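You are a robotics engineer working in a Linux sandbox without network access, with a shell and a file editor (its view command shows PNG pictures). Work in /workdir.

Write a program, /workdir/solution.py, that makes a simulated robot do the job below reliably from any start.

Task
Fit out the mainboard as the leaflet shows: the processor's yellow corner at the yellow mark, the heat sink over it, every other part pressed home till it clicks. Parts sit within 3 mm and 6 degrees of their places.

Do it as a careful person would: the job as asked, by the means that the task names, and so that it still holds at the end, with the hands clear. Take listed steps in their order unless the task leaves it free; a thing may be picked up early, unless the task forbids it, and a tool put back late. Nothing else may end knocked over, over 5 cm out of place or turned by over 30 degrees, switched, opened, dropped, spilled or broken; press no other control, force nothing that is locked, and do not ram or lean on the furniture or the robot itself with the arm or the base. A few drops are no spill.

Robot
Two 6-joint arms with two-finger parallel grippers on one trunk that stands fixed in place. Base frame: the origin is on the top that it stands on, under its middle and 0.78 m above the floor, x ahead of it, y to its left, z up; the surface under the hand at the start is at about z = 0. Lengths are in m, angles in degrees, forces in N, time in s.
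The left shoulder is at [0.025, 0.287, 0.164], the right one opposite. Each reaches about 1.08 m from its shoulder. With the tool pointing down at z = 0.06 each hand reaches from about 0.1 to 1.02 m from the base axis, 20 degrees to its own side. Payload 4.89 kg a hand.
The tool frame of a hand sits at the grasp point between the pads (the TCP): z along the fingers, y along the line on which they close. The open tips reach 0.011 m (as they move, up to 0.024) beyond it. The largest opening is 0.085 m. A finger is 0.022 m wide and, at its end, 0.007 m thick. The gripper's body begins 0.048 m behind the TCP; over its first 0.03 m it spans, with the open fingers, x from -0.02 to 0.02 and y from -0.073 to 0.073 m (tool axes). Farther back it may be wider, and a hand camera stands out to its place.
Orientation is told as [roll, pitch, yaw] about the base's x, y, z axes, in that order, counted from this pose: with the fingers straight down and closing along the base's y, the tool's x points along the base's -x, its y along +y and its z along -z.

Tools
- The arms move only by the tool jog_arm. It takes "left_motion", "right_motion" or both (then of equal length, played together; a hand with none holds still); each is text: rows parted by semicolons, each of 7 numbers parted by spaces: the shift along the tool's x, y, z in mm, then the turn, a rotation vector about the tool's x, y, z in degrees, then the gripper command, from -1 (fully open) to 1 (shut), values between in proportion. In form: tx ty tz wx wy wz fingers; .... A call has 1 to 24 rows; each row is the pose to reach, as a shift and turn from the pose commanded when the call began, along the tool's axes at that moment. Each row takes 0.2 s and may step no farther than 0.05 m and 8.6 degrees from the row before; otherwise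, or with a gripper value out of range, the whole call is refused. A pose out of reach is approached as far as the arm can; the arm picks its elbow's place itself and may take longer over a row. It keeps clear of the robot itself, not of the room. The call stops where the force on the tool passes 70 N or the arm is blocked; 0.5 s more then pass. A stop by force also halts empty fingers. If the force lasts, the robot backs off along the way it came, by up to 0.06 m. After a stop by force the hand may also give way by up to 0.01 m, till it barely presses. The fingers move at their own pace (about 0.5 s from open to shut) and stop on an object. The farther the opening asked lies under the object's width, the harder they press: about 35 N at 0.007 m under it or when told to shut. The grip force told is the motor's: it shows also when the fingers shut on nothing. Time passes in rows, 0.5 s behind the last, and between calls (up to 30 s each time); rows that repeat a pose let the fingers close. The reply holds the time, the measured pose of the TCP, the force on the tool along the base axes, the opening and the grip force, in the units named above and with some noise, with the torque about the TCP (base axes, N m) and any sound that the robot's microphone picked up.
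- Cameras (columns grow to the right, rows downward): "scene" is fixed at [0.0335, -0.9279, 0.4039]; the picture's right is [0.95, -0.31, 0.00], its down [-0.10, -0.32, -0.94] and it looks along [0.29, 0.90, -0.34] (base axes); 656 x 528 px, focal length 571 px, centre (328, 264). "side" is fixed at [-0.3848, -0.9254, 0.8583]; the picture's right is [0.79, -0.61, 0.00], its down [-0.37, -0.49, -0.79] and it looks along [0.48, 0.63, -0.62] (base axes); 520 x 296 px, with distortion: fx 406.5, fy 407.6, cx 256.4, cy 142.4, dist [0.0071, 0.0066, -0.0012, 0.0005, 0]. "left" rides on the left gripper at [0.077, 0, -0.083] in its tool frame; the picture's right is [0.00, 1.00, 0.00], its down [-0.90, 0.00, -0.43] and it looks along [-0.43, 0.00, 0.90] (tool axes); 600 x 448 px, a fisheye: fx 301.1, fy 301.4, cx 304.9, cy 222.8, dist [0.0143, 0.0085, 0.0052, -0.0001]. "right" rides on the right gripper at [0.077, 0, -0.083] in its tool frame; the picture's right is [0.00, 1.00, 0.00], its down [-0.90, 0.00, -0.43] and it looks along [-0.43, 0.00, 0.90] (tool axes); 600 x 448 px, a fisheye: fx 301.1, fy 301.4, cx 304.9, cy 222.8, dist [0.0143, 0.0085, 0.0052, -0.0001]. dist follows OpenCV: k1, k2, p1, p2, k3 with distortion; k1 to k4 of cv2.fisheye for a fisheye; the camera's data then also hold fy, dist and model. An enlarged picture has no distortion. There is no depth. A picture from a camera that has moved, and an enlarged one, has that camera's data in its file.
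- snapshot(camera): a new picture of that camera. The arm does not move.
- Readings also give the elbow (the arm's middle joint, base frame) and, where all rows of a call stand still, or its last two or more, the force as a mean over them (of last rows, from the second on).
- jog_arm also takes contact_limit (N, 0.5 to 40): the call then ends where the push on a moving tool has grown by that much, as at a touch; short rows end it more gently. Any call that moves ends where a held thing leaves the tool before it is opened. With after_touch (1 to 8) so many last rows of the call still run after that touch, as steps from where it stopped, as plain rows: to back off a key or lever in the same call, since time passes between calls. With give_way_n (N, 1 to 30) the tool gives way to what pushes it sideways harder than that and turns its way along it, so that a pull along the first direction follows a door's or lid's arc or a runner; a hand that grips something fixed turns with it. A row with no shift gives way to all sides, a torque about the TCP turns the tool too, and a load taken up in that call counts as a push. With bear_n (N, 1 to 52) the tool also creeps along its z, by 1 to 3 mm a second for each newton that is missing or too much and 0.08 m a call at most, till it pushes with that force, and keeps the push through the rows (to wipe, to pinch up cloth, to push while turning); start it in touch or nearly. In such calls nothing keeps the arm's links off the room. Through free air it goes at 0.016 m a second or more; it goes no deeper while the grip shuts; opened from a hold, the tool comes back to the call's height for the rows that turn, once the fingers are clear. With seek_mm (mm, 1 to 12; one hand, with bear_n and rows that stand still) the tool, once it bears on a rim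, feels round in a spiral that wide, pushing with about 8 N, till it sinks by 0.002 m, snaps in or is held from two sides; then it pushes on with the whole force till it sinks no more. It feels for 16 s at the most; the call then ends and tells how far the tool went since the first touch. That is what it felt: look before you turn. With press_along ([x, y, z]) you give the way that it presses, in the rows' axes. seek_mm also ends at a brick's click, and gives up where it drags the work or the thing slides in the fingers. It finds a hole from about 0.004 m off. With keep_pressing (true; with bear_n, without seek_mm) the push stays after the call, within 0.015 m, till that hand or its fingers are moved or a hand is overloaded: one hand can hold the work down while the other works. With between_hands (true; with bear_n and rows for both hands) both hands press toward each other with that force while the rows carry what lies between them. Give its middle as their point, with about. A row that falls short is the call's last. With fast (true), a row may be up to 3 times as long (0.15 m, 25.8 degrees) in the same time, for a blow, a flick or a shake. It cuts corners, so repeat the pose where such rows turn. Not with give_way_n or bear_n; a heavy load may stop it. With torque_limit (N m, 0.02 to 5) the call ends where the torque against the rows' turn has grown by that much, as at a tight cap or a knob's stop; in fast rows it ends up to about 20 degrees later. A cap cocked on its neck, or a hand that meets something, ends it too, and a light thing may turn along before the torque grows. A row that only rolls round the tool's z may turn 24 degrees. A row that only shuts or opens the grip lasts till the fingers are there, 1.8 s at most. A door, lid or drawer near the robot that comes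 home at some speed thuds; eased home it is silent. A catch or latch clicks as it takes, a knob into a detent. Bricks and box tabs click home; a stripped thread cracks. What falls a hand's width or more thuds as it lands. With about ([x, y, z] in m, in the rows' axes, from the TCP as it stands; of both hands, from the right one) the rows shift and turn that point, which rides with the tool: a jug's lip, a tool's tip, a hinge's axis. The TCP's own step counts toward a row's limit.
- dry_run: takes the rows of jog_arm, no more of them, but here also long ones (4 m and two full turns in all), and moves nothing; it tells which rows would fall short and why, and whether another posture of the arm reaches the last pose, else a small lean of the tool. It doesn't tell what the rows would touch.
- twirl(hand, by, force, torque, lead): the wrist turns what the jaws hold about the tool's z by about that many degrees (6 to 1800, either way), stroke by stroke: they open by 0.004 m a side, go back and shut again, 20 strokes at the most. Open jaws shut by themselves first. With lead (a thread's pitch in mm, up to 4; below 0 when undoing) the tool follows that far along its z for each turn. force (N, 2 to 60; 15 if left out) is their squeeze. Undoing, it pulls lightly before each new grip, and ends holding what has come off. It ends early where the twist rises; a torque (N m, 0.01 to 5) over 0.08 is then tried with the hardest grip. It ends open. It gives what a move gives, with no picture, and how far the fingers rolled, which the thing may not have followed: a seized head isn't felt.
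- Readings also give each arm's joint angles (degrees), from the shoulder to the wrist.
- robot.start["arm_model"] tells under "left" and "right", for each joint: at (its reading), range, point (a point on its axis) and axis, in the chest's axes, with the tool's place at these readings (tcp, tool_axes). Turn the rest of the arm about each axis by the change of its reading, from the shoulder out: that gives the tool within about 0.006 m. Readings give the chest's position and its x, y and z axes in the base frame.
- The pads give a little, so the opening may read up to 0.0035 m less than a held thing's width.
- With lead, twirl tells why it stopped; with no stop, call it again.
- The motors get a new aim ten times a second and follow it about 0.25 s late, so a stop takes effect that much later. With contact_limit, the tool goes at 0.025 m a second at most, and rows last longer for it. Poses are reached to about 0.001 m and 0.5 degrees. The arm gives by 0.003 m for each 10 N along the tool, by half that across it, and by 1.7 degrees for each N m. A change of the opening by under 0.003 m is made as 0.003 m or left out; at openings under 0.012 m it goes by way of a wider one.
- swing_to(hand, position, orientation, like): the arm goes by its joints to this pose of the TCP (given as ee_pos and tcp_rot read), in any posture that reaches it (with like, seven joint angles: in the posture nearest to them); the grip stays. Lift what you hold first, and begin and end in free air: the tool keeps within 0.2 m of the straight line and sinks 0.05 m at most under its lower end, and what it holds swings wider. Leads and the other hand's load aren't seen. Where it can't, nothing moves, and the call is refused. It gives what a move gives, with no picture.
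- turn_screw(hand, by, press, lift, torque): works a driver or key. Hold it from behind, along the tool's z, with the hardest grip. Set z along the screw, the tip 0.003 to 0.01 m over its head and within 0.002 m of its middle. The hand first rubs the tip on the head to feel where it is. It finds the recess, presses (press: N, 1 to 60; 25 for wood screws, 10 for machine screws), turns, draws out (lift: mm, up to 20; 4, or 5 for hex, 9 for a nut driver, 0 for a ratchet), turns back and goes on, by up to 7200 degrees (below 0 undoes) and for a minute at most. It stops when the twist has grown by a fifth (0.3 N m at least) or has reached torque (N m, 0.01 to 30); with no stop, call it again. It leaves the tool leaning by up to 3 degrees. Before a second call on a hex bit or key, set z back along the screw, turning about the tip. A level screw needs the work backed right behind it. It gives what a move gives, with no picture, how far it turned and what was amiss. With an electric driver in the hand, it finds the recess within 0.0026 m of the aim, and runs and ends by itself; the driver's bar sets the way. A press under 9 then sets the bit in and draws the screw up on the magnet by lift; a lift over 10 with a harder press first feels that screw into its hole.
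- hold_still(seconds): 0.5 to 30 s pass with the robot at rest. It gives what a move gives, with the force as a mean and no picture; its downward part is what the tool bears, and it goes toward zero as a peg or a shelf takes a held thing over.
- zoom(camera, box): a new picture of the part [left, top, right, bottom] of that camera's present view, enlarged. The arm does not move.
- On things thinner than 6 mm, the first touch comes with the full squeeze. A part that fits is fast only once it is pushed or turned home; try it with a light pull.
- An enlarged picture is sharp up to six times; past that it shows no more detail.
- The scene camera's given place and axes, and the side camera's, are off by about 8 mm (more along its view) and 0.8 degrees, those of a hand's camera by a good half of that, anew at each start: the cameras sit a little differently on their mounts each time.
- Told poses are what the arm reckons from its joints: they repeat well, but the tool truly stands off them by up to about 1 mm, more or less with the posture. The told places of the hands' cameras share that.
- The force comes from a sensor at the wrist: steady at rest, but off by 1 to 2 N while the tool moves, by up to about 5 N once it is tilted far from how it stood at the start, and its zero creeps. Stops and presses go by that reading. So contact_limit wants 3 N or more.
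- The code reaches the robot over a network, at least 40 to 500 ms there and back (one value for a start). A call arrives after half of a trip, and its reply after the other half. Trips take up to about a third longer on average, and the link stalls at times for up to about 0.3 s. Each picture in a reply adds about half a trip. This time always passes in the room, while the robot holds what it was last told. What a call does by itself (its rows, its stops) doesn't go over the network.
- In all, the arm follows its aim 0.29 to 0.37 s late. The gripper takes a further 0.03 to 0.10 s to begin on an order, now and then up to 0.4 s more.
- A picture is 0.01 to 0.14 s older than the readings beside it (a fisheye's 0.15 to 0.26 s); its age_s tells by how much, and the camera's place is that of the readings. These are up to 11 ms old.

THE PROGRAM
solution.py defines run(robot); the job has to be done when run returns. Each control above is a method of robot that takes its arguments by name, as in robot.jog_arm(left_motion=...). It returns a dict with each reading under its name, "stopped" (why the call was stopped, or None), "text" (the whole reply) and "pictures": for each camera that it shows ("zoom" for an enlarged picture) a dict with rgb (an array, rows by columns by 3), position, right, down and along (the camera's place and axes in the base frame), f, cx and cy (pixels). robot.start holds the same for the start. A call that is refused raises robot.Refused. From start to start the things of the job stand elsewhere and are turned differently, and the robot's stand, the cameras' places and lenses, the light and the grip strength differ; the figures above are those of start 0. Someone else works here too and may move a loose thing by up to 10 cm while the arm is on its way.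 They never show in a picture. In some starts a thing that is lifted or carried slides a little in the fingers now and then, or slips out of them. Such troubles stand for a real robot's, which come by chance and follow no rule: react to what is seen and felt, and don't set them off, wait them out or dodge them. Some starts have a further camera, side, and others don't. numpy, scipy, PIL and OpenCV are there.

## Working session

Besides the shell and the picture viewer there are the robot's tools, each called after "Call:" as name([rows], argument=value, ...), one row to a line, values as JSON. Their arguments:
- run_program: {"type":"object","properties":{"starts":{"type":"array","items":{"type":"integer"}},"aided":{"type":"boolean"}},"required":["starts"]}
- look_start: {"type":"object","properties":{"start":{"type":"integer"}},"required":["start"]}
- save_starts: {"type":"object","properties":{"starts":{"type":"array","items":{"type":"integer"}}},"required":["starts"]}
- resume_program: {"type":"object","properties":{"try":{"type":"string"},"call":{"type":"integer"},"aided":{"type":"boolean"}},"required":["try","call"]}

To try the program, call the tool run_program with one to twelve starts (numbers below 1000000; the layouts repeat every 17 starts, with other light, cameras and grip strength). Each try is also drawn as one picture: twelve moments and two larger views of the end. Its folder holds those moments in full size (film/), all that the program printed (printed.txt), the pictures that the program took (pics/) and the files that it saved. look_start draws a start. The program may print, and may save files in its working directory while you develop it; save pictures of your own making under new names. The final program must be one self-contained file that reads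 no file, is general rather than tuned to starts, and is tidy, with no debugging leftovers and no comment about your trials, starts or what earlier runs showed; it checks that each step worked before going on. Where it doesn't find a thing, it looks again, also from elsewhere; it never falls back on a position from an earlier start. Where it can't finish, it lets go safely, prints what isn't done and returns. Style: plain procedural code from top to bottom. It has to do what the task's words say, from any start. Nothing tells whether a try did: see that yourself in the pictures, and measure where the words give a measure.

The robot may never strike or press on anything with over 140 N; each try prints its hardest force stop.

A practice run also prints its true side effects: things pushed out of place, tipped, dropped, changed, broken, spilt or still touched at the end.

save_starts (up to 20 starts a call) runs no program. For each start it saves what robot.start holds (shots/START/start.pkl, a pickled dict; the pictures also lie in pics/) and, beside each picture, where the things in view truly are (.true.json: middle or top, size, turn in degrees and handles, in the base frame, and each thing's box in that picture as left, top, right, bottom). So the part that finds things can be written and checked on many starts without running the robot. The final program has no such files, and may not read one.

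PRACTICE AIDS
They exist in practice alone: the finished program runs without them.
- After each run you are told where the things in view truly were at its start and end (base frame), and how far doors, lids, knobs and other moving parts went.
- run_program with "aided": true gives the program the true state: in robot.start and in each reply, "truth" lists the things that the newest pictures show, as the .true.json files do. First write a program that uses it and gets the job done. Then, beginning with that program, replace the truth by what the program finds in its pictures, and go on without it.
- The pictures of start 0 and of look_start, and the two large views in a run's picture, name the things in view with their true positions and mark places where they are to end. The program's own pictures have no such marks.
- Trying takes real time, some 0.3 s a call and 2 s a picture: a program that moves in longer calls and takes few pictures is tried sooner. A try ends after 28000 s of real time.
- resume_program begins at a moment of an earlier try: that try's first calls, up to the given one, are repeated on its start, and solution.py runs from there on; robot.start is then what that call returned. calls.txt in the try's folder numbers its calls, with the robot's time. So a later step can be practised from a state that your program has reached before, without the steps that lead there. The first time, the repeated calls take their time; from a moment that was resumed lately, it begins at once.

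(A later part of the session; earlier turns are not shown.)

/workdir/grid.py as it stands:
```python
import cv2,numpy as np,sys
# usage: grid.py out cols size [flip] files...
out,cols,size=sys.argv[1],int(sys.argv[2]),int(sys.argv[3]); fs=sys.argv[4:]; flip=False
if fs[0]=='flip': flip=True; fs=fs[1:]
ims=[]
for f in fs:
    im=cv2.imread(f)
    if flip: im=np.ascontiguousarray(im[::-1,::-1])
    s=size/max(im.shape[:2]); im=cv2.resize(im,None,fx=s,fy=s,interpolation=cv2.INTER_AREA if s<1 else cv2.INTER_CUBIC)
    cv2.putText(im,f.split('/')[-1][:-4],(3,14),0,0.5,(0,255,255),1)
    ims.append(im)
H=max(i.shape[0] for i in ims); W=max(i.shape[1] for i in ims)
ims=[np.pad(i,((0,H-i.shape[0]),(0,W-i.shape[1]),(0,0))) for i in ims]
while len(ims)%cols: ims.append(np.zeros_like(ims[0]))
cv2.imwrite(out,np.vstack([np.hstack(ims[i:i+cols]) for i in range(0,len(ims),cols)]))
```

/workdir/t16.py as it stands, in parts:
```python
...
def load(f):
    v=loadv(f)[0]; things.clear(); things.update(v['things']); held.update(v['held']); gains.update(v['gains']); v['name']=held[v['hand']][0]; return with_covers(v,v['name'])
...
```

```bash
cd /workdir && sed -n 2230,2600p solution.py
```

```text
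        at_rest = force_on(hand)
        stuck = any(slide(hand, pose, 5, contact_limit=5) or np.linalg.norm(force_on(hand) - at_rest) > 2.2
                    for pose in line(tool, step @ tool, 8))
        slide(hand, shift(*-2 * unit(step[:3, 3])) @ aim_of(hand))
    things[name]["pose"] = shift(*(tool_of(hand) - tool)[:2, 3]) @ things[name]["pose"]
    back_off(hand)
    return not stuck


# ---------------------------------------------------------------- keeping track of things

first_views = []  # the bench as it was at the start


def nearer_hand(point):
    return now["hand"] if abs(point[1]) < 130 or held[now["hand"]] else "left" if point[1] > 0 else "right"


def find_all(views, names):
    """Looks for these things all over the bench; for those still missing once more, when the rest is known."""
    missing = list(names)
    for _ in range(2):
        missing = [name for name in missing if not find(name, views, *bench_area())]
    return missing


def look_over_bench():
    """Gets to know the cameras and the bench. What isn't found is looked for once more, from other points."""
    views = {hand: survey(hand) for hand in HANDS}
    for hand in HANDS:
        set_gains(hand, views[hand])
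    both = views["right"] + views["left"]
    centre = board_middle(both)
    for hand in [] if centre is None else HANDS[::-1]:
        if not calibrate(hand, centre, views[hand]):
            calibrate(hand, centre + [-15, 10, 0], views[hand])
    for view in both:
        view["pose"] = view["tool"] @ mount[view["hand"]]
    first_views.extend(dict(view) for view in both)
    missing = find_all(both, NAMES)
    if missing:
        find_all(survey("right", 70) + survey("left", 70), missing)


def settle(name):
    """Spins a round part's frame till its x points up, and lays a part flat where it can't be otherwise.

    That is so for one that is alone on the bench, unless it is a card, and for a thin one that is down on a level face.
    """
    if HANDLING.get(NAMES[name], {}).get("turns") is SPINS:
        things[name]["pose"] = things[name]["pose"] @ turn(EZ, heading(things[name]["pose"][2, :3]))
    pose, corners = things[name]["pose"], KINDS[NAMES[name]]["shape"]["corners"]
    flat = levelled(NAMES[name], pose)
    height = apply(flat, corners)[:, 2].min()
    floors = [floor for floor in (0, 8, 12) if is_thin(name) and -2 < height - floor < 0.8]
    if apply(pose, corners)[:, 2].min() < 3 and gap(solids_of(name), on_bench([name]), 3) > 2:
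        floors = [0]
    if floors and NAMES[name] in HANDLING and "card" not in name and flat[2, :3] @ pose[2, :3] > 0.95:
        things[name]["pose"] = shift(z=floors[0] - height) @ flat


def look_closely(name):
    """Looks at a thing from two sides, again if it isn't where it was taken to be. Tells whether it is there."""
    for _ in range(3):
        centre, radius = middle_of(name), KINDS[NAMES[name]]["radius"]
        hand = nearer_hand(centre)
        views = look_round(hand, outline_of(name), name) or look_round(OTHER[hand], outline_of(name), name)
        reach = 1.5 * radius + 25
        found = bool(views) and find(name, views, centre - reach, centre + reach, LOOKS[NAMES[name]]["least"])
        settle(name)
        if not found or np.linalg.norm(middle_of(name) - centre) < 0.4 * radius + 10:
            return found
    return False


def search_views(name, attempt):
    """New pictures in which to look for a thing, and the corners of where to look; wider at each attempt."""
    if attempt >= 2:
        return changes_since(first_views) if attempt == 2 else survey("right", 70) + survey("left", 70), *bench_area()
    centre = middle_of(name) * [1, 1, 0]
    patch = level_grid(centre - 90, centre + 91, 10, 45).reshape(-1, 3)
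    if attempt == 0:
        return changes_since(best_views(first_views, patch, 4)), centre - 200, centre + 200
    return look_round(nearer_hand(centre), patch, name, 3, 230), centre - 200, centre + 200


def search(name):
    """Looks for a thing round about where it was, then all over the bench. Tells whether it was found."""
    before = things.get(name)
    for attempt in range(0 if before else 2, 4):
        views, low, high = search_views(name, attempt)
        for _ in range(3):
            if not find(name, views, low, high, 0.35):
                break
            guess = things[name]["pose"]
            if look_closely(name):
                return True
            for view in views:
                tints_of(view)[silhouette(view, guess, KINDS[NAMES[name]]["shape"]["corners"]) > 0] = TINTS.index("mat")
            del things[name]
            things.update({name: before} if before else {})
    return False


def parts_on(fixture):
    return [name for name in loose_near(solids_of(fixture), 2, dropped) if middle_of(name)[2] > 12]


def follow(fixture):
    """Makes sure of where a fixture is, and tells whether it is there. What stands on it moves with it."""
    before, parts = things[fixture]["pose"], parts_on(fixture)
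    found = look_closely(fixture) or search(fixture)
    for name in parts:
        things[name]["pose"] = things[fixture]["pose"] @ inverse(before) @ things[name]["pose"]
    return found


def locate(name):
    """Makes sure of where a part is. If it has left its place on a stand, the stand may have been moved with it."""
    if name not in things or things[name].get("doubtful"):
        return search(name)
    before, stands = things[name], [stand for stand in FIXTURES[1:] if stand in things and name in parts_on(stand)]
    found = look_closely(name)
    if stands and not (found and np.abs(things[name]["pose"] - before["pose"]).max() < 6):
        things[name] = before
        follow(stands[0])
        found = look_closely(name)
    return found or search(name)


def check_neighbours(spots, checked):
    """Makes sure of the things near spots at which something was in the way, for one may have been moved there."""
    probes = np.array([rod(spot, spot + EZ, 0) for spot in spots])
    for name in [*FIXTURES[1:], *loose_near(probes, 100, ())]:
        if name in things and name not in checked and gap(probes, solids_of(name), 100) < 100:
            checked.add(name)
            (follow if name in FIXTURES else locate)(name)


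def seat_offset(name, step):
    """How the part stands off its seat, in the seat's frame, where it is turned as near to it as it may be."""
    kind_name, fixture, place = step
    off = inverse(things[fixture]["pose"] @ place) @ things[name]["pose"]
    if HANDLING[kind_name]["turns"] is SPINS:
        return to_step(frame(off[:3, 3], EX, off[:3, 2]))
    return min((to_step(off @ other) for other in HANDLING[kind_name]["turns"]),
               key=lambda step: np.linalg.norm(step[3:]))


def in_seat(name, step):
    off = seat_offset(name, step)
    return np.hypot(*off[:2]) < 3 and off[2] < HANDLING[step[0]]["entry"] + 1 and np.linalg.norm(off[3:]) < 12


def lies_flush(name, step):
    off = seat_offset(name, step)
    return np.hypot(*off[:2]) < 2 and off[2] < 1.5 and np.linalg.norm(off[3:]) < 4


def see_seated(name, step):
    """Looks at a part that has been set on its seat. Tells whether it is in it."""
    views = look_round(now["hand"], outline_of(name), name)
    seat = things[name]["pose"] @ inverse(from_step(seat_offset(name, step)))
    pose, score = fit_thing(name, views, (1, 1, 1.5, 2, 2, 2), shift(*middle_of(name)), [seat, shift(z=2.5) @ seat], 1)
    things[name]["pose"] = pose
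    return score > (0.3 if name in clicked else 0.45) and in_seat(name, step)


# ---------------------------------------------------------------- deciding what to do next


def loose_near(solids, within, but):
    """The names of the loose parts that come this near to some solids, the nearest first."""
    gaps = {name: gap(solids, solids_of(name), within) for name in things
            if NAMES[name] in HANDLING and name not in fitted and name not in but and not in_hand(name)}
    return sorted((name for name in gaps if gaps[name] < within), key=gaps.get)


def first_move(name, fixture, seats, stops, shunned):
    """The first move on a way to the part's seat with these stops: a plan, a fixture and places on it; or None."""
    if not stops:
        poses = placed_on(fixture, seats)
        covered = loose_near(carried(poses[0], KINDS[NAMES[name]]["solids"]), 1, [name])
        plan = None if covered else plan_move(name, poses, HANDLING[NAMES[name]].get("lean", 22), shunned)
        return plan and (plan, fixture, seats)
    before = things[name]["pose"]
    stand, places = stops[0](name)
    poses = placed_on(stand, places)
    drawbacks = 3.0 * (stops[0] is lying_places) * (np.linalg.norm((poses - before)[:, :3, 3], axis=1) < 50)
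    for _ in range(24 if stops[0] is lying_places else 4):
        plan = plan_move(name, poses, 72, shunned, drawbacks)
        if plan is None:
            break
        things[name]["pose"] = poses[plan[3]]
        onward = first_move(name, fixture, seats, stops[1:], ())
        things[name]["pose"] = before
        if onward:
            return plan, stand, places
        apart = np.abs(poses @ np.array(HANDLING[NAMES[name]]["turns"])[:, None] - poses[plan[3]])
        drawbacks += 2.0 * (apart[..., :3, :3].max(axis=(2, 3)).min(axis=0) < 0.1)
        drawbacks += 1.0 * (apart[0, :, :3, 3].max(axis=1) < 30)
    return None


def next_move(name, fixture, seats, shunned, bench_first):
    """The first move on the shortest way to the part's seat: straight there, or by a stand, the bench or both."""
    ways = [(), (free_stands,), (lying_places, free_stands)]
    ways.insert(1 if bench_first else 3, (lying_places,))
    moves = (first_move(name, fixture, seats, stops, shunned) for stops in ways)
    return next(filter(None, moves), None) or tipping_move(name, shunned)


def clear_away(name, spared=()):
    """Moves a part out of the way: to its stand if that can be done, else to a free spot. Tells whether it did."""
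    if not locate(name):
        return False
    if uncover(name, spared):
        return True
    stand, places = free_stands(name)
    plan = None
    if stand and not is_upright(name) and "card" not in name:
        plan = plan_move(name, placed_on(stand, places), 72)
    if plan is None:
        stand, places = lying_places(name)
        plan = plan_move(name, places, 72)
    move = (plan, stand, places) if plan else name in dropped and freeing_move(name)
    if not move:
        return False
    trouble = carry(name, *move)
    dropped.update([name] * (not plan))
    return trouble is None and locate(name)


def uncover(name, spared=()):
    """Frees a part of another that lies on it or is wedged into it. Tells whether anything was moved."""
    for other in loose_near(solids_of(name), 1.0, [name, *spared]):
        if "card" in name and "card" in other and locate(other) and gap(solids_of(name), solids_of(other)) < 1:
            lower, upper = sorted((name, other), key=lambda card: middle_of(card)[2])
            if pull_apart(upper, lower) or pull_apart(lower, upper):
                return True
        if middle_of(other)[2] > middle_of(name)[2] + 2 and clear_away(other, [*spared, name]):
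            return True
    return False


def make_room(name, fixture, seats, least_gain):
    """Moves a loose part that may keep this one from being moved, or else nudges this one. Tells whether it did."""
    own = KINDS[NAMES[name]]["solids"]
    stand, places = HANDLING[NAMES[name]].get("stands", (None, []))
    at_stands = [carried(things[stand]["pose"] @ place, own) for place in places
                 if stand in things and not is_upright(name)]
    needed = np.vstack([solids_of(name), carried(things[fixture]["pose"] @ seats[0], own)] + at_stands)
    return (any(clear_away(other) for other in loose_near(needed, 30, [name]))
            or (name in dropped or not is_upright(name)) and nudge(name, least_gain))


def finish_seating(name, step):
    """Sees to it that a part that has been set on its seat is right home. Tells whether it is."""
    for pushes in range(3):
        if not see_seated(name, step):
            dropped.add(name)
            if not (locate(name) and in_seat(name, step)):
                clicked.discard(name)
                return False
        dropped.discard(name)
        if not HANDLING[step[0]]["clicks"]:
            return lies_flush(name, step)
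        if name in clicked or pushes == 2:
            return name in clicked
        if push_in(name, things[step[1]]["pose"] @ step[2]):
            clicked.add(name)


def is_over_board(name):
    return gap(rod(middle_of(name), middle_of(name) * [1, 1, 0], 0)[None], solids_of("board"), 1) < 1


def rank(name, put_off, failures):
    """Of like parts, the one with the lowest rank is tried next. One that has fallen on the board isn't left there."""
    if name not in things:
        return (2,)
    patience = 8 if name in dropped and is_over_board(name) else 2
    return put_off, failures // patience, name not in dropped, -things[name]["pose"][2, 2].round()


def do_step(step):
    """Brings a part of this step's kind to its seat, by as many moves as it takes. Tells whether it is home."""
    kind_name, fixture, place = step
    seats = place @ np.array(HANDLING[kind_name]["turns"])
    spare = [name for name in NAMES if NAMES[name] == kind_name and name not in fitted]
    shunned, put_off, checked = {name: [] for name in spare}, set(), set()
    for attempt in range(30):
        name = min(spare, key=lambda name: rank(name, name in put_off, len(shunned[name])))
        if not locate(name):
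            spare.remove(name)
            if not spare:
                return False
            continue
        if uncover(name):
            continue
        move = next_move(name, fixture, seats, shunned[name], "card" in name and attempt % 5 < 2)
        if move is None and lies_flush(name, step):
            fitted[name] = step
            return True
        if move is None and kind_name == "memory stick" and hand_over(name):
            continue
        may_topple = move is None or level_attitude(things[name]["pose"]) is UPSIDE_DOWN
        if move is None and name in dropped and gap(solids_of(name), on_bench([name])) < 20:
            move = freeing_move(name, shunned[name])
        if move is None and name not in put_off and len(spare) > 1 and not is_over_board(name):
            put_off.add(name)
            continue
        if move is None:
            shunned[name].append(None)
            stuck = shunned[name].count(None)
            if not make_room(name, fixture, seats, 4 if stuck < 3 else 0.5 if stuck < 5 else -20) and stuck > 10:
                return False
            continue
        trouble = carry(name, *move, home=move[1] == fixture and HANDLING[kind_name]["clicks"])
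        dropped.update([name] * may_topple)
        set_on_seat = not trouble and move[1] == fixture
        if set_on_seat and finish_seating(name, step) or trouble == "sits fast" and in_seat(name, step):
            fitted[name] = step
            return True
        if trouble == "something in the way":
            check_neighbours([middle_of(name), placed_on(*move[1:])[move[0][3], :3, 3]], checked)
        hand, way = move[0][0], move[0][1]["way"]
        if trouble in ("fell short", "no way there"):
            shunned[name] += [hand, (hand, way), (hand, way)]
        else:
            shunned[name] = shunned[name] + [(hand, way)] if trouble or move[1] == fixture else []
    return False


def processor_lies_right():
    """The processor doesn't click, and nothing holds it till the heat sink is on; so it is looked at once more then."""
    return see_seated("processor", fitted["processor"]) and lies_flush("processor", fitted["processor"])


def do_job(undone):
    """Works through these steps, and strikes out those that are done."""
    while undone and "board" in things:
        if undone[0][0] == "round heat sink" and not processor_lies_right() and not do_step(fitted.pop("processor")):
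            undone.insert(0, JOB[0])
            return
        if not do_step(undone[0]):
            return
        undone.pop(0)


def run(robot):
    now.update(robot=robot, reply=robot.start, hand=None)
    undone = list(JOB)
    try:
        look_over_bench()
        do_job(undone)
    except robot.Refused as refusal:
        print("The robot refused a call:", refusal)
    for hand in HANDS:
        if still_holds(hand):
            set_down(hand)
        opening_asked[hand] = WIDEST
        park(hand, ASIDE)
    print("Not done: " + ", ".join(step[0] for step in undone) if undone else "All parts are fitted.")
```

View /workdir/v/end044.png

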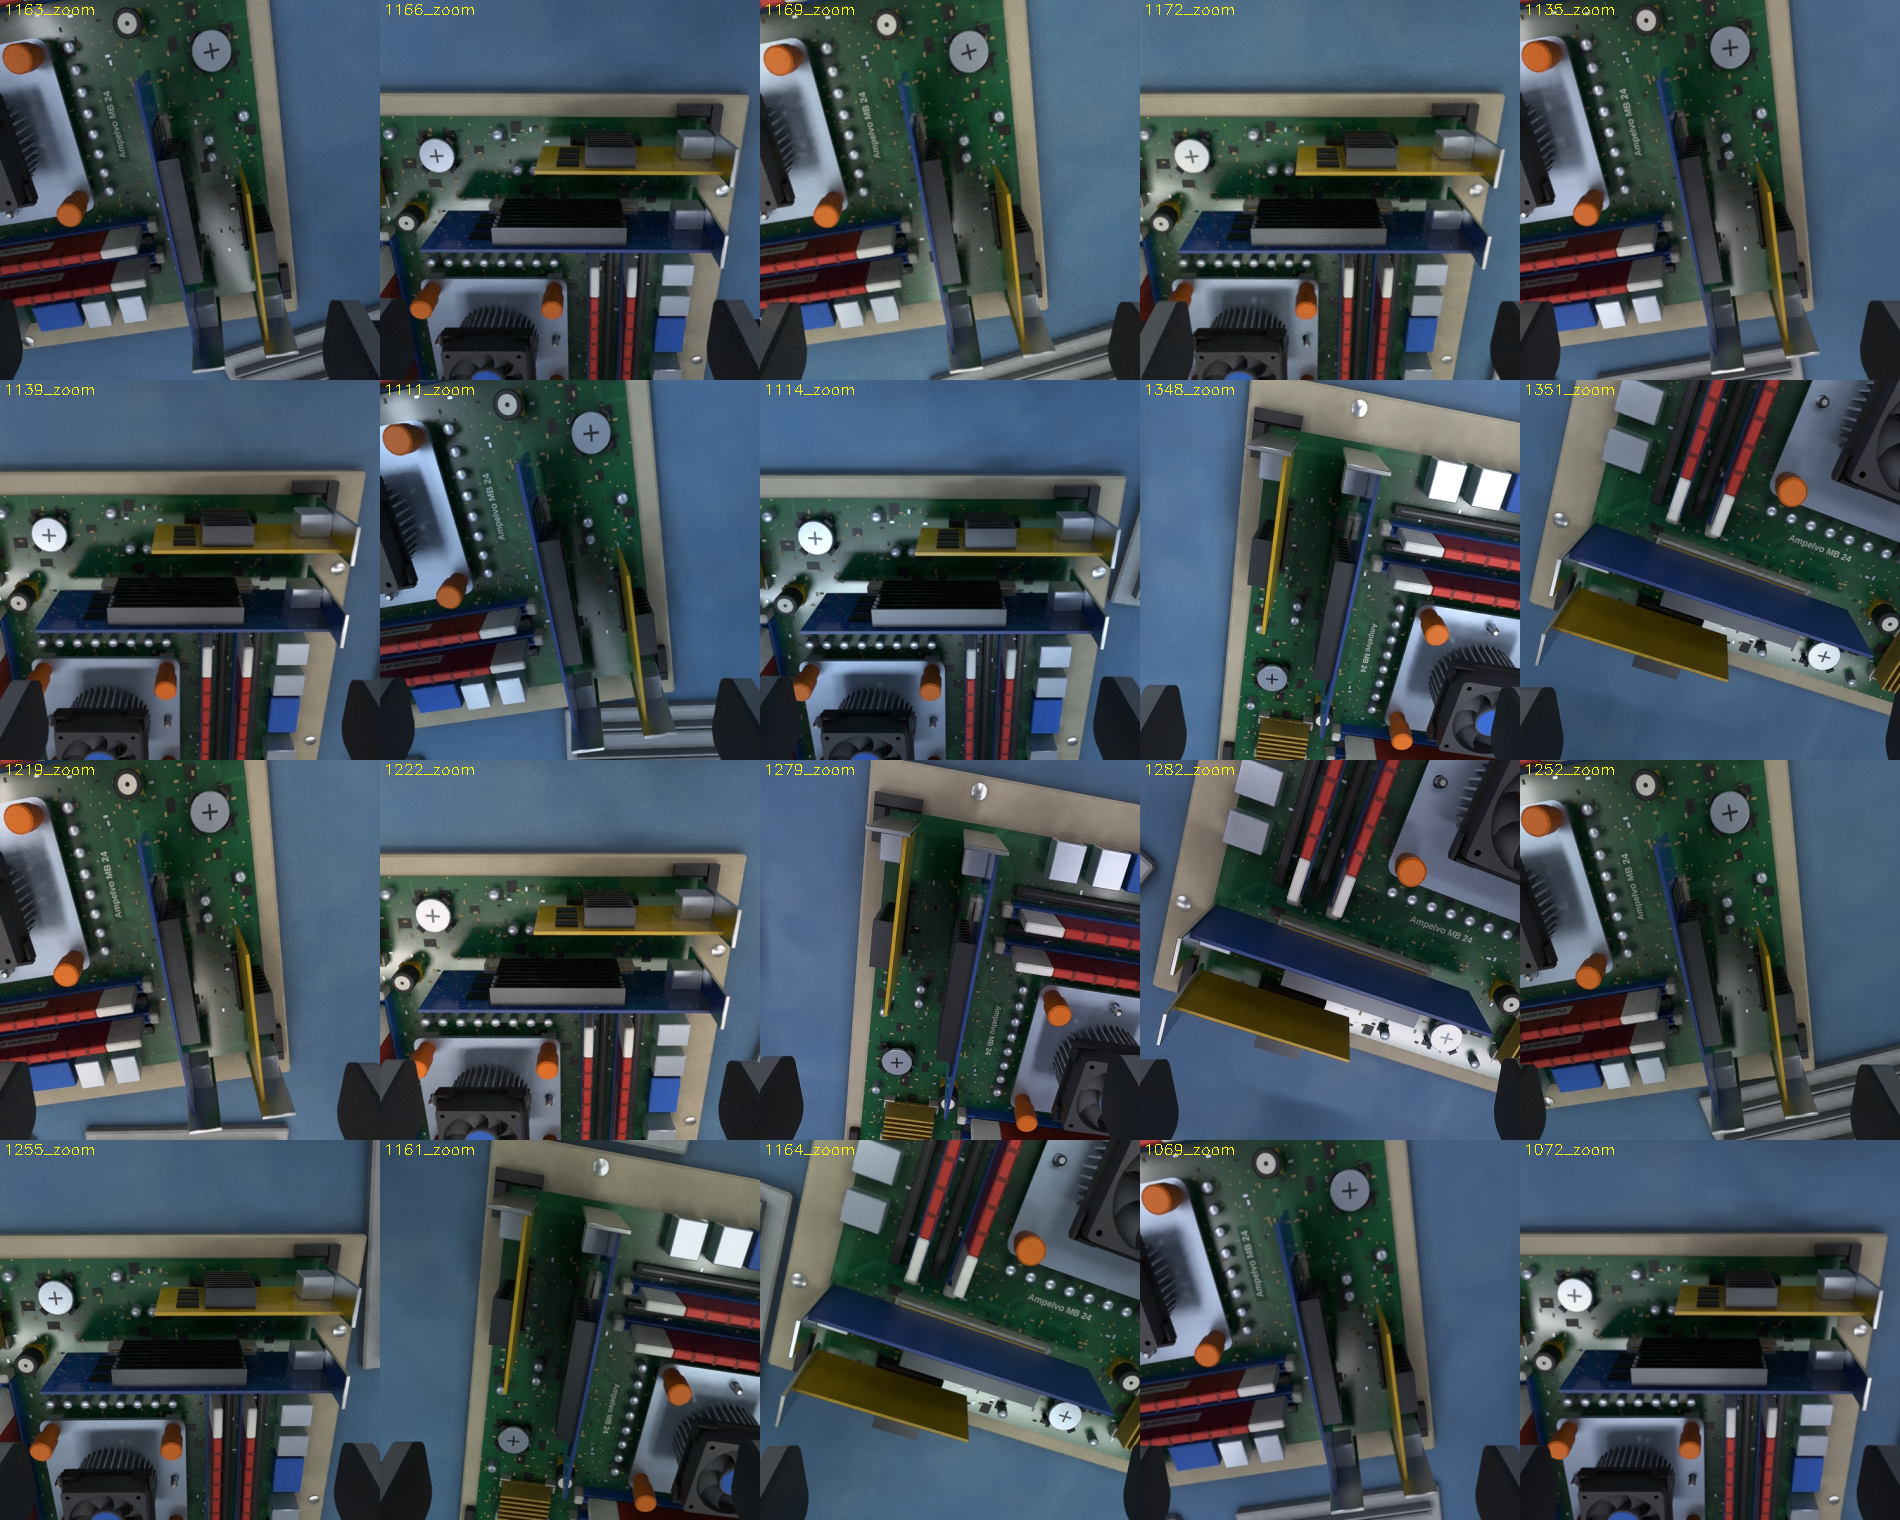

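```bash
cd /workdir; for s in 138 139 140 141 142 143 144 145 146 147; do echo $s $(cut -d' ' -f4- runs/044_start$s/calls.txt | sort | uniq -c | tr '\n' ';' | cut -c1-300); done; cat runs/044_start138/pics/1163_zoom.json | head -c 600; ls runs/044_start138/pics | wc -l; ls runs/044_start138/pics | sed 's/[0-9]*_//' | sort | uniq -c
```

```text
138 281 dry_run; 40 hold_still; 517 jog_arm; 269 zoom;
139 273 dry_run; 41 hold_still; 524 jog_arm; 272 zoom;
140 268 dry_run; 40 hold_still; 505 jog_arm; 265 zoom;
141 257 dry_run; 39 hold_still; 496 jog_arm; 260 zoom;
142 331 dry_run; 48 hold_still; 593 jog_arm; 312 zoom;
143 292 dry_run; 45 hold_still; 540 jog_arm; 280 zoom;
144 311 dry_run; 41 hold_still; 559 jog_arm; 310 zoom;
145 350 dry_run; 39 hold_still; 531 jog_arm; 270 zoom;
146 273 dry_run; 42 hold_still; 519 jog_arm; 269 zoom;
147 245 dry_run; 38 hold_still; 475 jog_arm; 256 zoom;
{"position": [0.278, -0.0439, 0.2586], "right": [-0.9846, 0.1748, -0.0003], "down": [0.1582, 0.8915, 0.4246], "along": [0.0745, 0.418, -0.9054], "f": 689.1, "cx": 311.7, "cy": 352.8, "age_s": 0.226}546
      1 left.json
      1 left.png
      1 right.json
      1 right.png
      1 scene.json
      1 scene.png
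      1 side.json
      1 side.png
    269 zoom.json
    269 zoom.png
```

```bash
cd /workdir && sed -n 1420,1800p solution.py
```

```text
PAD_OUTLINE = [(side * x + 0.1, tip_ahead(WIDEST) + z) for side in (-1, 1)
               for x, z in ((11, -37), (11, -3.5), (9, -0.5), (7, 0.5))]
OPEN_PADS = make_shape([np.array([[x, side * y, z] for x, z in PAD_OUTLINE for y in (42.5, 49)])
                        for side in (-1, 1)], 0.7)


def tied_to_fingers(camera, views):
    """Shifts the camera so that the open fingers are where these pictures show them."""
    seen = [dict(view, pose=camera, covers=[]) for view in views]
    pose, score = fit_edges(OPEN_PADS, np.eye(4), seen, (2, 2, 2, 0, 0, 0), (3, 2, 1.2, 0.7, 0.5))
    return inverse(pose) @ camera if score > 0.4 else camera


# From where the board is looked at: the point aimed at, counted from its middle, the distance, slant and azimuth.
BOARD_VIEWS = [(0, 0, 290, 5, 180), (-70, 60, 220, 25, 140), (50, 70, 185, 25, 100), (0, 0, 210, 35, 70),
               (40, -40, 280, 5, 40), (-20, 0, 180, 10, 110), (0, 0, 180, 25, 180), (-50, -50, 300, 30, 160),
               (-60, -70, 200, 40, 220), (60, -60, 240, 20, 260), (-30, 40, 180, 10, 300), (0, 0, 260, 25, 325)]


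def calibrate(hand, centre, wide_views):
    """Finds out how this hand's camera sits. Tells whether that worked."""
    side, views = 1 if hand == "right" else -1, []
    for x, y, distance, slant, azimuth in BOARD_VIEWS:
        tool = aimed_at(centre + [x, side * y, 0], distance, slant, side * azimuth)
        views += look_from(hand, tool, ball(centre, 90 if views else 105))
    camera = fit_mount(views, centre)
    if camera is not None:
        mount[hand] = tied_to_fingers(camera, wide_views)
    return camera is not None


# Over which points the right hand looks at the bench; the left one looks at their mirror images.
STATIONS = [(640, -480), (640, -310), (490, -100), (490, -290), (490, -480), (340, -480), (340, -290), (340, -100),
            (170, -100), (180, -280), (200, -480)]


def survey(hand, aside=0):
    """Pictures of this hand's half of the bench, from above; from points that lie so much aside of the usual ones."""
    views = []
    for x, y in STATIONS:
        centre = apply(MIRROR[hand], [x - aside / 2, y + aside, 0])
        patch = level_grid(centre - 130, centre + 131, 10, 65).reshape(-1, 3)
        views += look_from(hand, viewpoint(hand, patch, 390, slants=(0, 15, 30)), ball(centre, 200))
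    return views


# ---------------------------------------------------------------- finding things

MAT = np.array([92.0, 130, 166])
PALETTE = [("mat", MAT), ("mat", (45, 68, 92)),
           ("black", (35, 37, 41)), ("black", (55, 57, 60)), ("grey", (96, 101, 107)),
           ("pale", (145, 152, 156)), ("pale", (195, 212, 226)), ("cream", (180, 178, 158)),
           ("orange", (225, 118, 42)), ("orange", (130, 65, 22)), ("yellow", (200, 165, 60)), ("yellow", (70, 54, 16)),
           ("blue", (18, 42, 90)), ("blue", (55, 95, 165)), ("blue", (65, 82, 165)), ("blue", (50, 62, 101)),
           ("red", (150, 62, 58)), ("red", (66, 40, 42)), ("green", (40, 94, 64)), ("green", (88, 123, 99))]
TINTS = ["unseen", *dict(PALETTE)]
UPRIGHT, ON_SIDE, ON_END, UPSIDE_DOWN, LEANING = np.eye(4), turn(EY, 90), turn(EX, 90), turn(EY, 180), turn(EY, 25)


def numbers_of(tints):
    return [TINTS.index(tint) for tint in tints.split()]


def look(tints, body, attitudes=(UPRIGHT,), more="", rim=False, swing=180, marks=(), least=0.45):
    """How a thing stands out: the tints and the shape of its outline, how it may lie, and its other tints.

    With rim, the first piece is a plain border on which other things may lie. swing is how far it may be turned.
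    marks are pieces, with their tints, that tell which way round it is. least is the score it needs in a close look.
    """
    shape = make_shape(body, max(1.2, np.ptp(np.vstack(body), axis=0).max() / 30))
    return dict(tints=numbers_of(tints), all_tints=numbers_of(tints + " " + more), shape=shape, attitudes=attitudes,
                rim=rim, swing=swing, marks=marks, least=least)


def pieces_of(kind_name, count):
    return KINDS[kind_name]["shape"]["pieces"][:count]


ANY_FACE = (UPRIGHT, ON_SIDE, ON_END, UPSIDE_DOWN)
# In the order in which they are looked for: what has been found no longer misleads the search for the rest.
LOOKS = {
    "board": look("cream green blue black pale grey", [box(-162, 92, -138, 154, 0, 8), box(-150, 80, -114, 130, 8, 12)],
                  more="yellow", rim=True, marks=[(box(-150, 80, -114, 130, 11, 12), "green")]),
    "leaflet": look("cream pale grey green", pieces_of("leaflet", 2), more="black blue red orange yellow",
                    rim=True, swing=60),
    "round heat sink": look("pale black orange grey cream", [block(0, 0, 96, 96, 0, 3), block(0, 0, 56, 56, 27, 32)],
                            more="yellow", rim=True),
    "blue card": look("blue", pieces_of("blue card", 2)[1:], (ON_SIDE, inverse(ON_SIDE)), "pale"),
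    "yellow card": look("yellow", pieces_of("yellow card", 2), (ON_SIDE, inverse(ON_SIDE)), "pale cream"),
    "tray": look("grey", pieces_of("tray", 1)),
    "rack": look("pale grey red black", pieces_of("rack", 1), rim=True),
    "holder": look("pale grey", pieces_of("holder", 1)),
    "memory stick": look("red", [block(10, 0, 113, 5.2, 9, 35.6)], (ON_END, inverse(ON_END)), "black green pale",
                         marks=[(block(0, 0, 133, 1.3, 0, 4), "yellow"), (pieces_of("memory stick", 2)[1], "pale")]),
    "fan": look("black grey blue pale", pieces_of("fan", 1), (UPRIGHT, ON_SIDE)),
    "chipset heat sink": look("yellow", [block(0, 0, 34, 34, 0, 18)], ANY_FACE, "black"),
    "regulator heat sink": look("blue", [block(0, 0, 14, 42, 0, 24)], ANY_FACE, "black"),
    "processor": look("pale green yellow", pieces_of("processor", 2), (UPRIGHT, LEANING), "black",
                      marks=[(pieces_of("processor", 3)[2], "yellow orange")]),
    "push pin": look("orange", [cone(7, 7, 10, 24, sides=12), cone(5.5, 5.5, 0, 10, sides=12)],
                     (ON_SIDE, UPSIDE_DOWN), "pale"),
    "coin cell": look("pale", [cone(10, 10, 0, 3.2, sides=12)], (UPRIGHT, LEANING), "black",
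                      marks=[(cone(1, 1, 3.1, 3.2), "black grey"), (cone(1, 1, 0, 0.1), "pale")], least=0.62),
    "beeper": look("black", [cone(7, 7, 0, 12, sides=12), cone(2.4, 2.4, -5.5, 0, sides=8)],
                   (ON_SIDE, UPSIDE_DOWN), "pale"),
}
FIXTURES = ("board", "tray", "rack", "holder")
gains = dict(left=np.ones(3), right=np.ones(3))  # by hand: what brings the mat to its usual colour
handled, dropped = set(), set()  # the names of the parts that have been in a hand, and that have left it unawares
PITCH = 2.0


def steady_attitudes(name):
    """How a part can be laid on the bench."""
    if "card" in name:
        return [inverse(ON_SIDE) @ turn(EZ, -KINDS[name]["slope"]), ON_SIDE]
    return [attitude for attitude in LOOKS[things[name]["kind"]]["attitudes"]
            if attitude[2, 2] > -0.5 and attitude is not LEANING]


def level_attitude(pose):
    """How a part would lie on the bare bench: on the face that is lowest in this pose."""
    faces = (UPRIGHT, UPSIDE_DOWN, ON_SIDE, inverse(ON_SIDE), ON_END, inverse(ON_END))
    return max(faces, key=lambda attitude: attitude[2, :3] @ pose[2, :3])


def is_upright(name):
    return level_attitude(things[name]["pose"]) is UPRIGHT


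def is_thin(name):
    return KINDS[NAMES[name]]["size"][2] < 5


def set_gains(hand, views):
    colours = np.vstack([view["rgb"][::8, ::8].reshape(-1, 3) for view in views]).astype(float)
    red, green, blue = colours.T
    gains[hand] = MAT / np.median(colours[(blue > 1.4 * red) & (green > 1.2 * red) & (green > 50)], axis=0)


def hue_space(rgb):
    red, green, blue = np.moveaxis(np.log(np.asarray(rgb, np.float32) + 15), -1, 0)
    return np.stack([red - green, blue - green, 0.33 * green], axis=-1)


def tints_of(view):
    """The tint of each pixel; none where the robot hides the bench."""
    if "tints" not in view:
        hues = hue_space(cv2.GaussianBlur(view["rgb"], (0, 0), 0.8) * gains[view["hand"]])
        nearest = cKDTree(hue_space([rgb for _, rgb in PALETTE])).query(hues)[1]
        view["tints"] = np.array([TINTS.index(tint) for tint, _ in PALETTE], np.uint8)[nearest]
        size, eye = view["tints"].shape[::-1], view["pose"][:3, 3]
        ways = rays(view, level_grid((4, 4), size, 0, 8)[..., :2])
        own = np.vstack([view["arms"], FOOT, carried(view["tool"], finger_solids(view["opening"], view["opening"]))])
        blocked = behind(own, eye + ways.reshape(-1, 3) * eye[2] / np.maximum(-ways.reshape(-1, 3)[:, 2:], 0.2), eye)
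        view["tints"][cv2.resize(blocked.reshape(ways.shape[:2]).astype(np.float32), size) > 0.1] = 0
    return view["tints"]


def unexplained(view, name):
    """The view's tints without those of the other known things. A part that has been handled may lie on the board."""
    tints = tints_of(view).copy()
    for other, thing in things.items():
        seen = LOOKS[thing["kind"]]
        skipped = other == name or in_hand(other) or other == "board" and name in handled
        for number, piece in enumerate([] if skipped else seen["shape"]["pieces"]):
            area = silhouette(view, thing["pose"], piece)
            if area.any():
                area = cv2.dilate(area, np.ones((5, 5))) > 0
                own = [n for n in seen["all_tints"] if n < TINTS.index("orange") or number > 0 or not seen["rim"]]
                tints[area & np.isin(tints, own)] = TINTS.index("mat" if thing["kind"] in FIXTURES else "unseen")
    return tints


def outline_view(view, name):
    """The view with only the outline of what has this thing's tints."""
    tints = unexplained(view, name)
    slit = 2 * int(1.6 * view["f"] / view["pose"][2, 3]) + 1
    marked = np.isin(tints, LOOKS[things[name]["kind"]]["tints"]).astype(np.float32)
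    marked = cv2.morphologyEx(marked, cv2.MORPH_CLOSE, cv2.getStructuringElement(cv2.MORPH_ELLIPSE, (slit, slit)))
    marked[tints == 0] = np.nan
    return dict(view, outline=marked, edges=4 * cv2.GaussianBlur(marked, (7, 7), 1.5)[..., None])


def resting(form, attitude):
    """The pose in which a shape lies on the bench in this attitude, with its middle over the origin."""
    corners = apply(attitude, form["corners"])
    low, high = corners.min(axis=0), corners.max(axis=0)
    return shift(*-(low + high)[:2] / 2, -low[2]) @ attitude


def from_above(outlines, grid):
    """For each point of a level grid, from -1 to 1: how far these views agree that it is inside their outlines."""
    seen = []
    for view in outlines:
        pixels = project(view, grid)
        seen.append(np.where(in_picture(view, pixels), sample(view["outline"], pixels), np.nan))
    return (np.nansum(2 * np.array(seen) - 1, axis=0) / (np.isfinite(seen).sum(axis=0) + 0.3)).astype(np.float32)


def board_middle(views):
    """Roughly where the board is, by its green; None if there is too little of that."""
    grid = level_grid(*bench_area(), 12, 5)
    green = [dict(view, outline=np.where(tints_of(view), tints_of(view) == TINTS.index("green"), np.float32("nan")))
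             for view in views]
    share = cv2.blur(np.maximum(from_above(green, grid), 0), (49, 49), borderType=cv2.BORDER_CONSTANT)
    return grid[share > 0.9 * share.max()].mean(axis=0) if share.max() > 0.08 else None


def likely_poses(kind_name, outlines, low, high, floor):
    """For the few places at this height where the thing's outline best covers its tints: the poses to try there."""
    grid = level_grid(low, high, floor + 10, PITCH)
    plan = from_above(outlines, grid)
    form, radius = LOOKS[kind_name]["shape"], KINDS[kind_name]["radius"]
    half, rim = int(radius / PITCH) + 8, 2 * int(np.clip(radius / 10, 2, 6)) + 1
    poses, responses, turns = [], [], np.array(HANDLING.get(kind_name, {}).get("turns", [UPRIGHT]))
    swing, stride = LOOKS[kind_name]["swing"], 30 if radius < 28 else 15 if radius < 60 else 7.5
    for attitude in LOOKS[kind_name]["attitudes"]:
        for yaw in np.arange(-swing, swing, stride):
            pose = turn(EZ, yaw) @ resting(form, attitude)
            if all(np.abs(pose @ turns - other)[:, :3, :3].max(axis=(1, 2)).min() > 0.01 for other in poses):
                inside = np.zeros((2 * half + 1, 2 * half + 1), np.float32)
                corners = (apply(pose, form["corners"])[:, :2] / PITCH + half) * 16
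                cv2.fillConvexPoly(inside, cv2.convexHull(corners.astype(np.int32)), 1, shift=4)
                around = cv2.dilate(inside, np.ones((rim, rim))) - inside
                poses.append(pose)
                responses.append(cv2.filter2D(plan, -1, inside / inside.sum() - around / around.sum(),
                                              borderType=cv2.BORDER_CONSTANT).astype(np.float16).ravel())
    responses, spots, places = np.array(responses), grid.reshape(-1, 3)[:, :2], []
    while len(places) < 3 and responses.max() > 0.25:
        near = np.flatnonzero(np.linalg.norm(spots - spots[responses.max(axis=0).argmax()], axis=1) < 0.6 * radius + 5)
        values, best = responses[:, near].max(axis=1), near[responses[:, near].argmax(axis=1)]
        places.append([shift(*spots[best[n]], floor) @ poses[n] for n in np.argsort(-values)[:12]
                       if values[n] > 0.75 * values.max()])
        responses[:, near] = 0
    return places


def likelihood(name, pose):
    """How well a loose part may be in this pose: not sunk into the bench or a plate, in a thing or in the air."""
    form, others = KINDS[NAMES[name]], np.vstack([ROOM[:1], on_bench([name])])
    own, plates = carried(pose, form["solids"]), [solids_of(other)[:1] for other in FIXTURES if other in things]
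    core = carried(pose @ shift(*form["middle"]), solid(0, 0, 0, 0, 0, 0))
    return (np.interp(gap(own, np.vstack([ROOM[:1]] + plates), 1), (-10, -2), (0.67, 1))
            * np.interp(gap(core, others, 1), (-2, 0), (0.5, 1)) * np.interp(gap(own, others, 12), (3, 12), (1, 0.6)))


def raised(name, pose):
    """The pose lifted till a loose part is no longer inside a fixture or a fitted part."""
    below = np.vstack([ROOM[:1]] + [solids_of(other) for other in (*FIXTURES, *fitted) if other in things])
    while NAMES[name] in HANDLING and gap(carried(pose, KINDS[NAMES[name]]["solids"]), below, 1) < -0.3:
        pose = shift(z=0.5) @ pose
    return pose


def best_views(views, points, count):
    """The views that show a good part of these points from nearest by."""
    views = [view for view in views if in_picture(view, project(view, points), 10).mean() > 0.25]
    return sorted(views, key=lambda view: np.linalg.norm(view["pose"][:3, 3] - points.mean(axis=0)))[:count]


def silhouette(view, pose, piece):
    """The pixels that a convex piece covers."""
    area, corners = np.zeros(view["rgb"].shape[:2], np.uint8), apply(pose, piece)
    corners = corners[apply(inverse(view["pose"]), corners)[:, 2] > 20]
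    if len(corners) > 2:
        cv2.fillConvexPoly(area, cv2.convexHull(project(view, corners).round().astype(np.int32)), 1)
    return area


def filled(kind_name, pose, outlines, enough=1.0):
    """The share of a thing's silhouette that shows its tints; no view counts for more than enough."""
    form, shares, weights = LOOKS[kind_name]["shape"], [], []
    for view in outlines:
        inside = np.concatenate([view["outline"][silhouette(view, pose, piece) > 0] for piece in form["pieces"]])
        shown = 1.05 - behind(view["covers"], apply(pose, form["points"][::4]), view["pose"][:3, 3]).mean()
        shares.append(min(enough, np.nansum(inside) / (max(np.isfinite(inside).sum(), 0.4 * len(inside)) + 1)))
        weights.append(shown * np.isfinite(inside).sum() + 1)
    return np.average(shares, weights=weights)


def marks_shown(kind_name, pose, views):
    """How many of a thing's marks these views show in their places. A flat mark that faces down doesn't count."""
    shown = 0.0
    for piece, tints in LOOKS[kind_name]["marks"]:
        if np.ptp(piece[:, 2]) > 0.5 or (piece[0, 2] - KINDS[kind_name]["middle"][2]) * pose[2, 2] > 0:
            inside = np.concatenate([tints_of(view)[silhouette(view, pose, piece) > 0] for view in views])
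            shown += min(1.0, 2 * np.isin(inside, numbers_of(tints)).sum() / (len(inside) + 1))
    return shown


def try_pose(name, pose, views, outlines, level=True, rough=True):
    """Fits the thing from this pose on: if that is rough, first by its outline; then by all its edges.

    With level, it keeps its height and doesn't tilt. Gives a score and the pose.
    """
    kind_name = things[name]["kind"]
    form, size = LOOKS[kind_name]["shape"], max(1.0, KINDS[kind_name]["radius"] / 45)
    centre, count = apply(pose, KINDS[kind_name]["middle"]), 5 if size < 2 else 10
    views, outlines = (best_views(some, apply(pose, form["points"]), count) for some in (views, outlines))
    if not views:
        return 0.0, pose
    free = np.array([1, 1, not level, not level, not level, 1])
    pose, covered = fit_edges(form, pose, outlines, rough * free * [4, 4, 2, 5, 5, 10],
                              (6 * size, 4 * size, 3 * size, 2 * size, 2) if rough else (2,), shift(*centre))
    grain = max(0.5, 1.2 * np.linalg.norm(views[-1]["pose"][:3, 3] - centre) / views[-1]["f"])
    pose, score = fit_edges(KINDS[kind_name]["shape"], pose, views, free * [1, 1, 1, 2, 2, 2], (1.5 * size, 1.2, grain),
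                            shift(*centre))
    likely = (1 if level else 0.9) * (likelihood(name, pose) if kind_name in HANDLING else 1)
    score += 0.5 * covered + 0.2 * marks_shown(kind_name, pose, views)
    return score * filled(kind_name, pose, outlines, 0.45) / 0.45 * likely, pose


def usual_poses(kind_name):
    """The poses of a part in those of its stands that no other part takes."""
    fixture, places = HANDLING.get(kind_name, {}).get("stands", (None, []))
    if fixture not in things:
        return []
    taken = [middle_of(other) for other in things if things[other]["kind"] == kind_name]
    return [pose for pose in things[fixture]["pose"] @ np.array(places)
            if np.linalg.norm(apply(pose, KINDS[kind_name]["middle"]) - taken, axis=1).min() > 8]


def levelled(kind_name, pose):
    """The pose tipped about the thing's middle till the face that is lowest lies level."""
    middle, up = apply(pose, KINDS[kind_name]["middle"]), pose[:3, :3] @ level_attitude(pose)[2, :3]
    return shift(*middle) @ turn(np.cross(up, EZ), angle_between(up, EZ)) @ shift(*-middle) @ pose


def tipped(kind_name, pose):
    """The pose tipped about the thing's middle, toward all sides."""
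    middle = apply(pose, KINDS[kind_name]["middle"])
    return [shift(*middle) @ turn(spin[:3, 0], tilt) @ shift(*-middle) @ pose
            for spin in SPINS[::3] for tilt in (20, 45)]


def flipped(kind_name, pose):
    """The poses in which the thing has much the same outline, but is the other way round."""
    middle = LOOKS[kind_name]["shape"]["pieces"][0].mean(axis=0)
    return [pose @ shift(*middle) @ turn(axis, 180) @ shift(*-middle) for axis in (EX, EY, EZ)]


def in_sight_lines(kind_name, pose, views):
    """The pose shifted a little to and from the cameras, so that it still fits one picture at a time."""
    middle = apply(pose, KINDS[kind_name]["middle"])
    return [shift(*by * unit(view["pose"][:3, 3] - middle)) @ pose
            for view in best_views(views, ball(middle, 5), 2) for by in (-4, -2, 2, 4)]


def find(name, views, low, high, least=0.45):
    """Looks for a thing in this part of the bench, and notes where it is. Tells whether it was found.

    What has fallen may lie on top of other things, and aslant.
    """
    kind_name, before, fallen = NAMES[name], things.get(name), name in dropped
    things[name], loose = dict(kind=kind_name, pose=shift(z=-1000)), kind_name in HANDLING
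    views = [with_covers(view, name) for view in views]
    outlines = [outline_view(view, name) for view in views]
    tried = [(0.0, UPRIGHT)]
    for pose in usual_poses(kind_name):
        for start in [pose] + round_about(pose) * bool(before):
            score, fit = try_pose(name, start, views, outlines)
            tried.append((score if fallen else 1.3 * score, fit))
    sure = not fallen and max(score for score, _ in tried) > 0.9
    for rough in (True, False) if before else ():
        tried.append(try_pose(name, before["pose"], views, outlines, not loose, rough))
    for floor in [] if sure else [0, 14, 30, 50] if fallen else [0]:
        for number, poses in enumerate(likely_poses(kind_name, outlines, low, high, floor)):
            if number + floor == 0 or max(score for score, _ in tried) < 0.7:
                tried += [try_pose(name, raised(name, pose), views, outlines, level)
                          for pose in poses for level in {not floor, not loose}]
    for _, pose in sorted(tried, key=lambda entry: -entry[0])[:3] if fallen else []:
        tried += [try_pose(name, start, views, outlines, False) for start in tipped(kind_name, pose)]
        tried.append(try_pose(name, levelled(kind_name, pose), views, outlines, True, False))
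    for start in flipped(kind_name, max(tried, key=lambda entry: entry[0])[1]) if fallen else []:
        fits = [try_pose(name, start, views, outlines, False, rough) for rough in (True, False)]
        tried += [(0.95 * score, fit) for score, fit in fits]
    if loose and before and not sure:
        starts = in_sight_lines(kind_name, max(tried, key=lambda entry: entry[0])[1], views)
```

```bash
cd /workdir && cat > chk.py <<'EOF'
import sys,glob,json,numpy as np,cv2,re
run=sys.argv[1]
socket={}
out=[]
for d in sorted(glob.glob(f'runs/{run}_start*')):
    fs=sorted(glob.glob(d+'/pics/*_zoom.json'),key=lambda f:int(f.split('/')[-1].split('_')[0]))
    cams=[json.load(open(f)) for f in fs]
    P=np.array([c['position'] for c in cams])*1000
    h,w=cv2.imread(fs[-1][:-4]+'png').shape[:2]
    R=[]
    for c in cams:
        r=np.array(c['along'])+np.array(c['right'])*(w/2-c['cx'])/c['f']+np.array(c['down'])*(h/2-c['cy'])/c['f']; R.append(r/np.linalg.norm(r))
    R=np.array(R)
    best=[]
    for x in (345,395):
        for y in (0,-50,-100):
            v=np.array([x,y,19.])-P; dist=np.linalg.norm(v,axis=1); miss=np.linalg.norm(np.cross(v,R),axis=1)
            k=[i for i in range(50,len(fs)) if miss[i]<7 and abs(dist[i]-180)<6]
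            if len(k)>len(best): best=k
    out.append(fs[best[-1]][:-4]+'png' if best else None)
    again=[int(fs[i].split('/')[-1].split('_')[0]) for i in range(46,len(fs)) if np.linalg.norm(P[:22]-P[i],axis=1).min()<3]
    print(d,'processor views',[fs[i].split('/')[-1][:-10] for i in best],'survey views taken again',again,file=sys.stderr)
print(' '.join(f for f in out if f))
EOF
python3 grid.py v/proc044.png 5 330 $(python3 chk.py 044)
```

```text
runs/044_start138 processor views ['195', '198'] survey views taken again [288, 291, 294, 298]
runs/044_start139 processor views ['1020'] survey views taken again [236, 239, 246, 249]
runs/044_start140 processor views ['197', '200', '615', '618'] survey views taken again [245, 248, 251, 258, 985, 988, 993, 996]
runs/044_start141 processor views ['203', '206'] survey views taken again [939, 942, 945, 948]
runs/044_start142 processor views ['204', '208', '656', '659'] survey views taken again [680, 683, 686, 689, 899, 905, 908, 1178, 1181, 1184, 1187]
runs/044_start143 processor views ['206', '209', '619', '622'] survey views taken again [707, 710, 713, 716]
runs/044_start144 processor views ['207', '829', '1136'] survey views taken again [470, 483, 486, 489, 492, 495, 498, 501, 505, 508, 511, 514, 519, 522, 525, 528, 531, 534, 537, 540, 543, 547, 550]
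runs/044_start145 processor views ['603', '606'] survey views taken again [689, 692, 695, 698]
runs/044_start146 processor views ['196', '199', '632', '635'] survey views taken again [658, 661, 666, 669]
runs/044_start147 processor views ['627', '630', '944'] survey views taken again []
```

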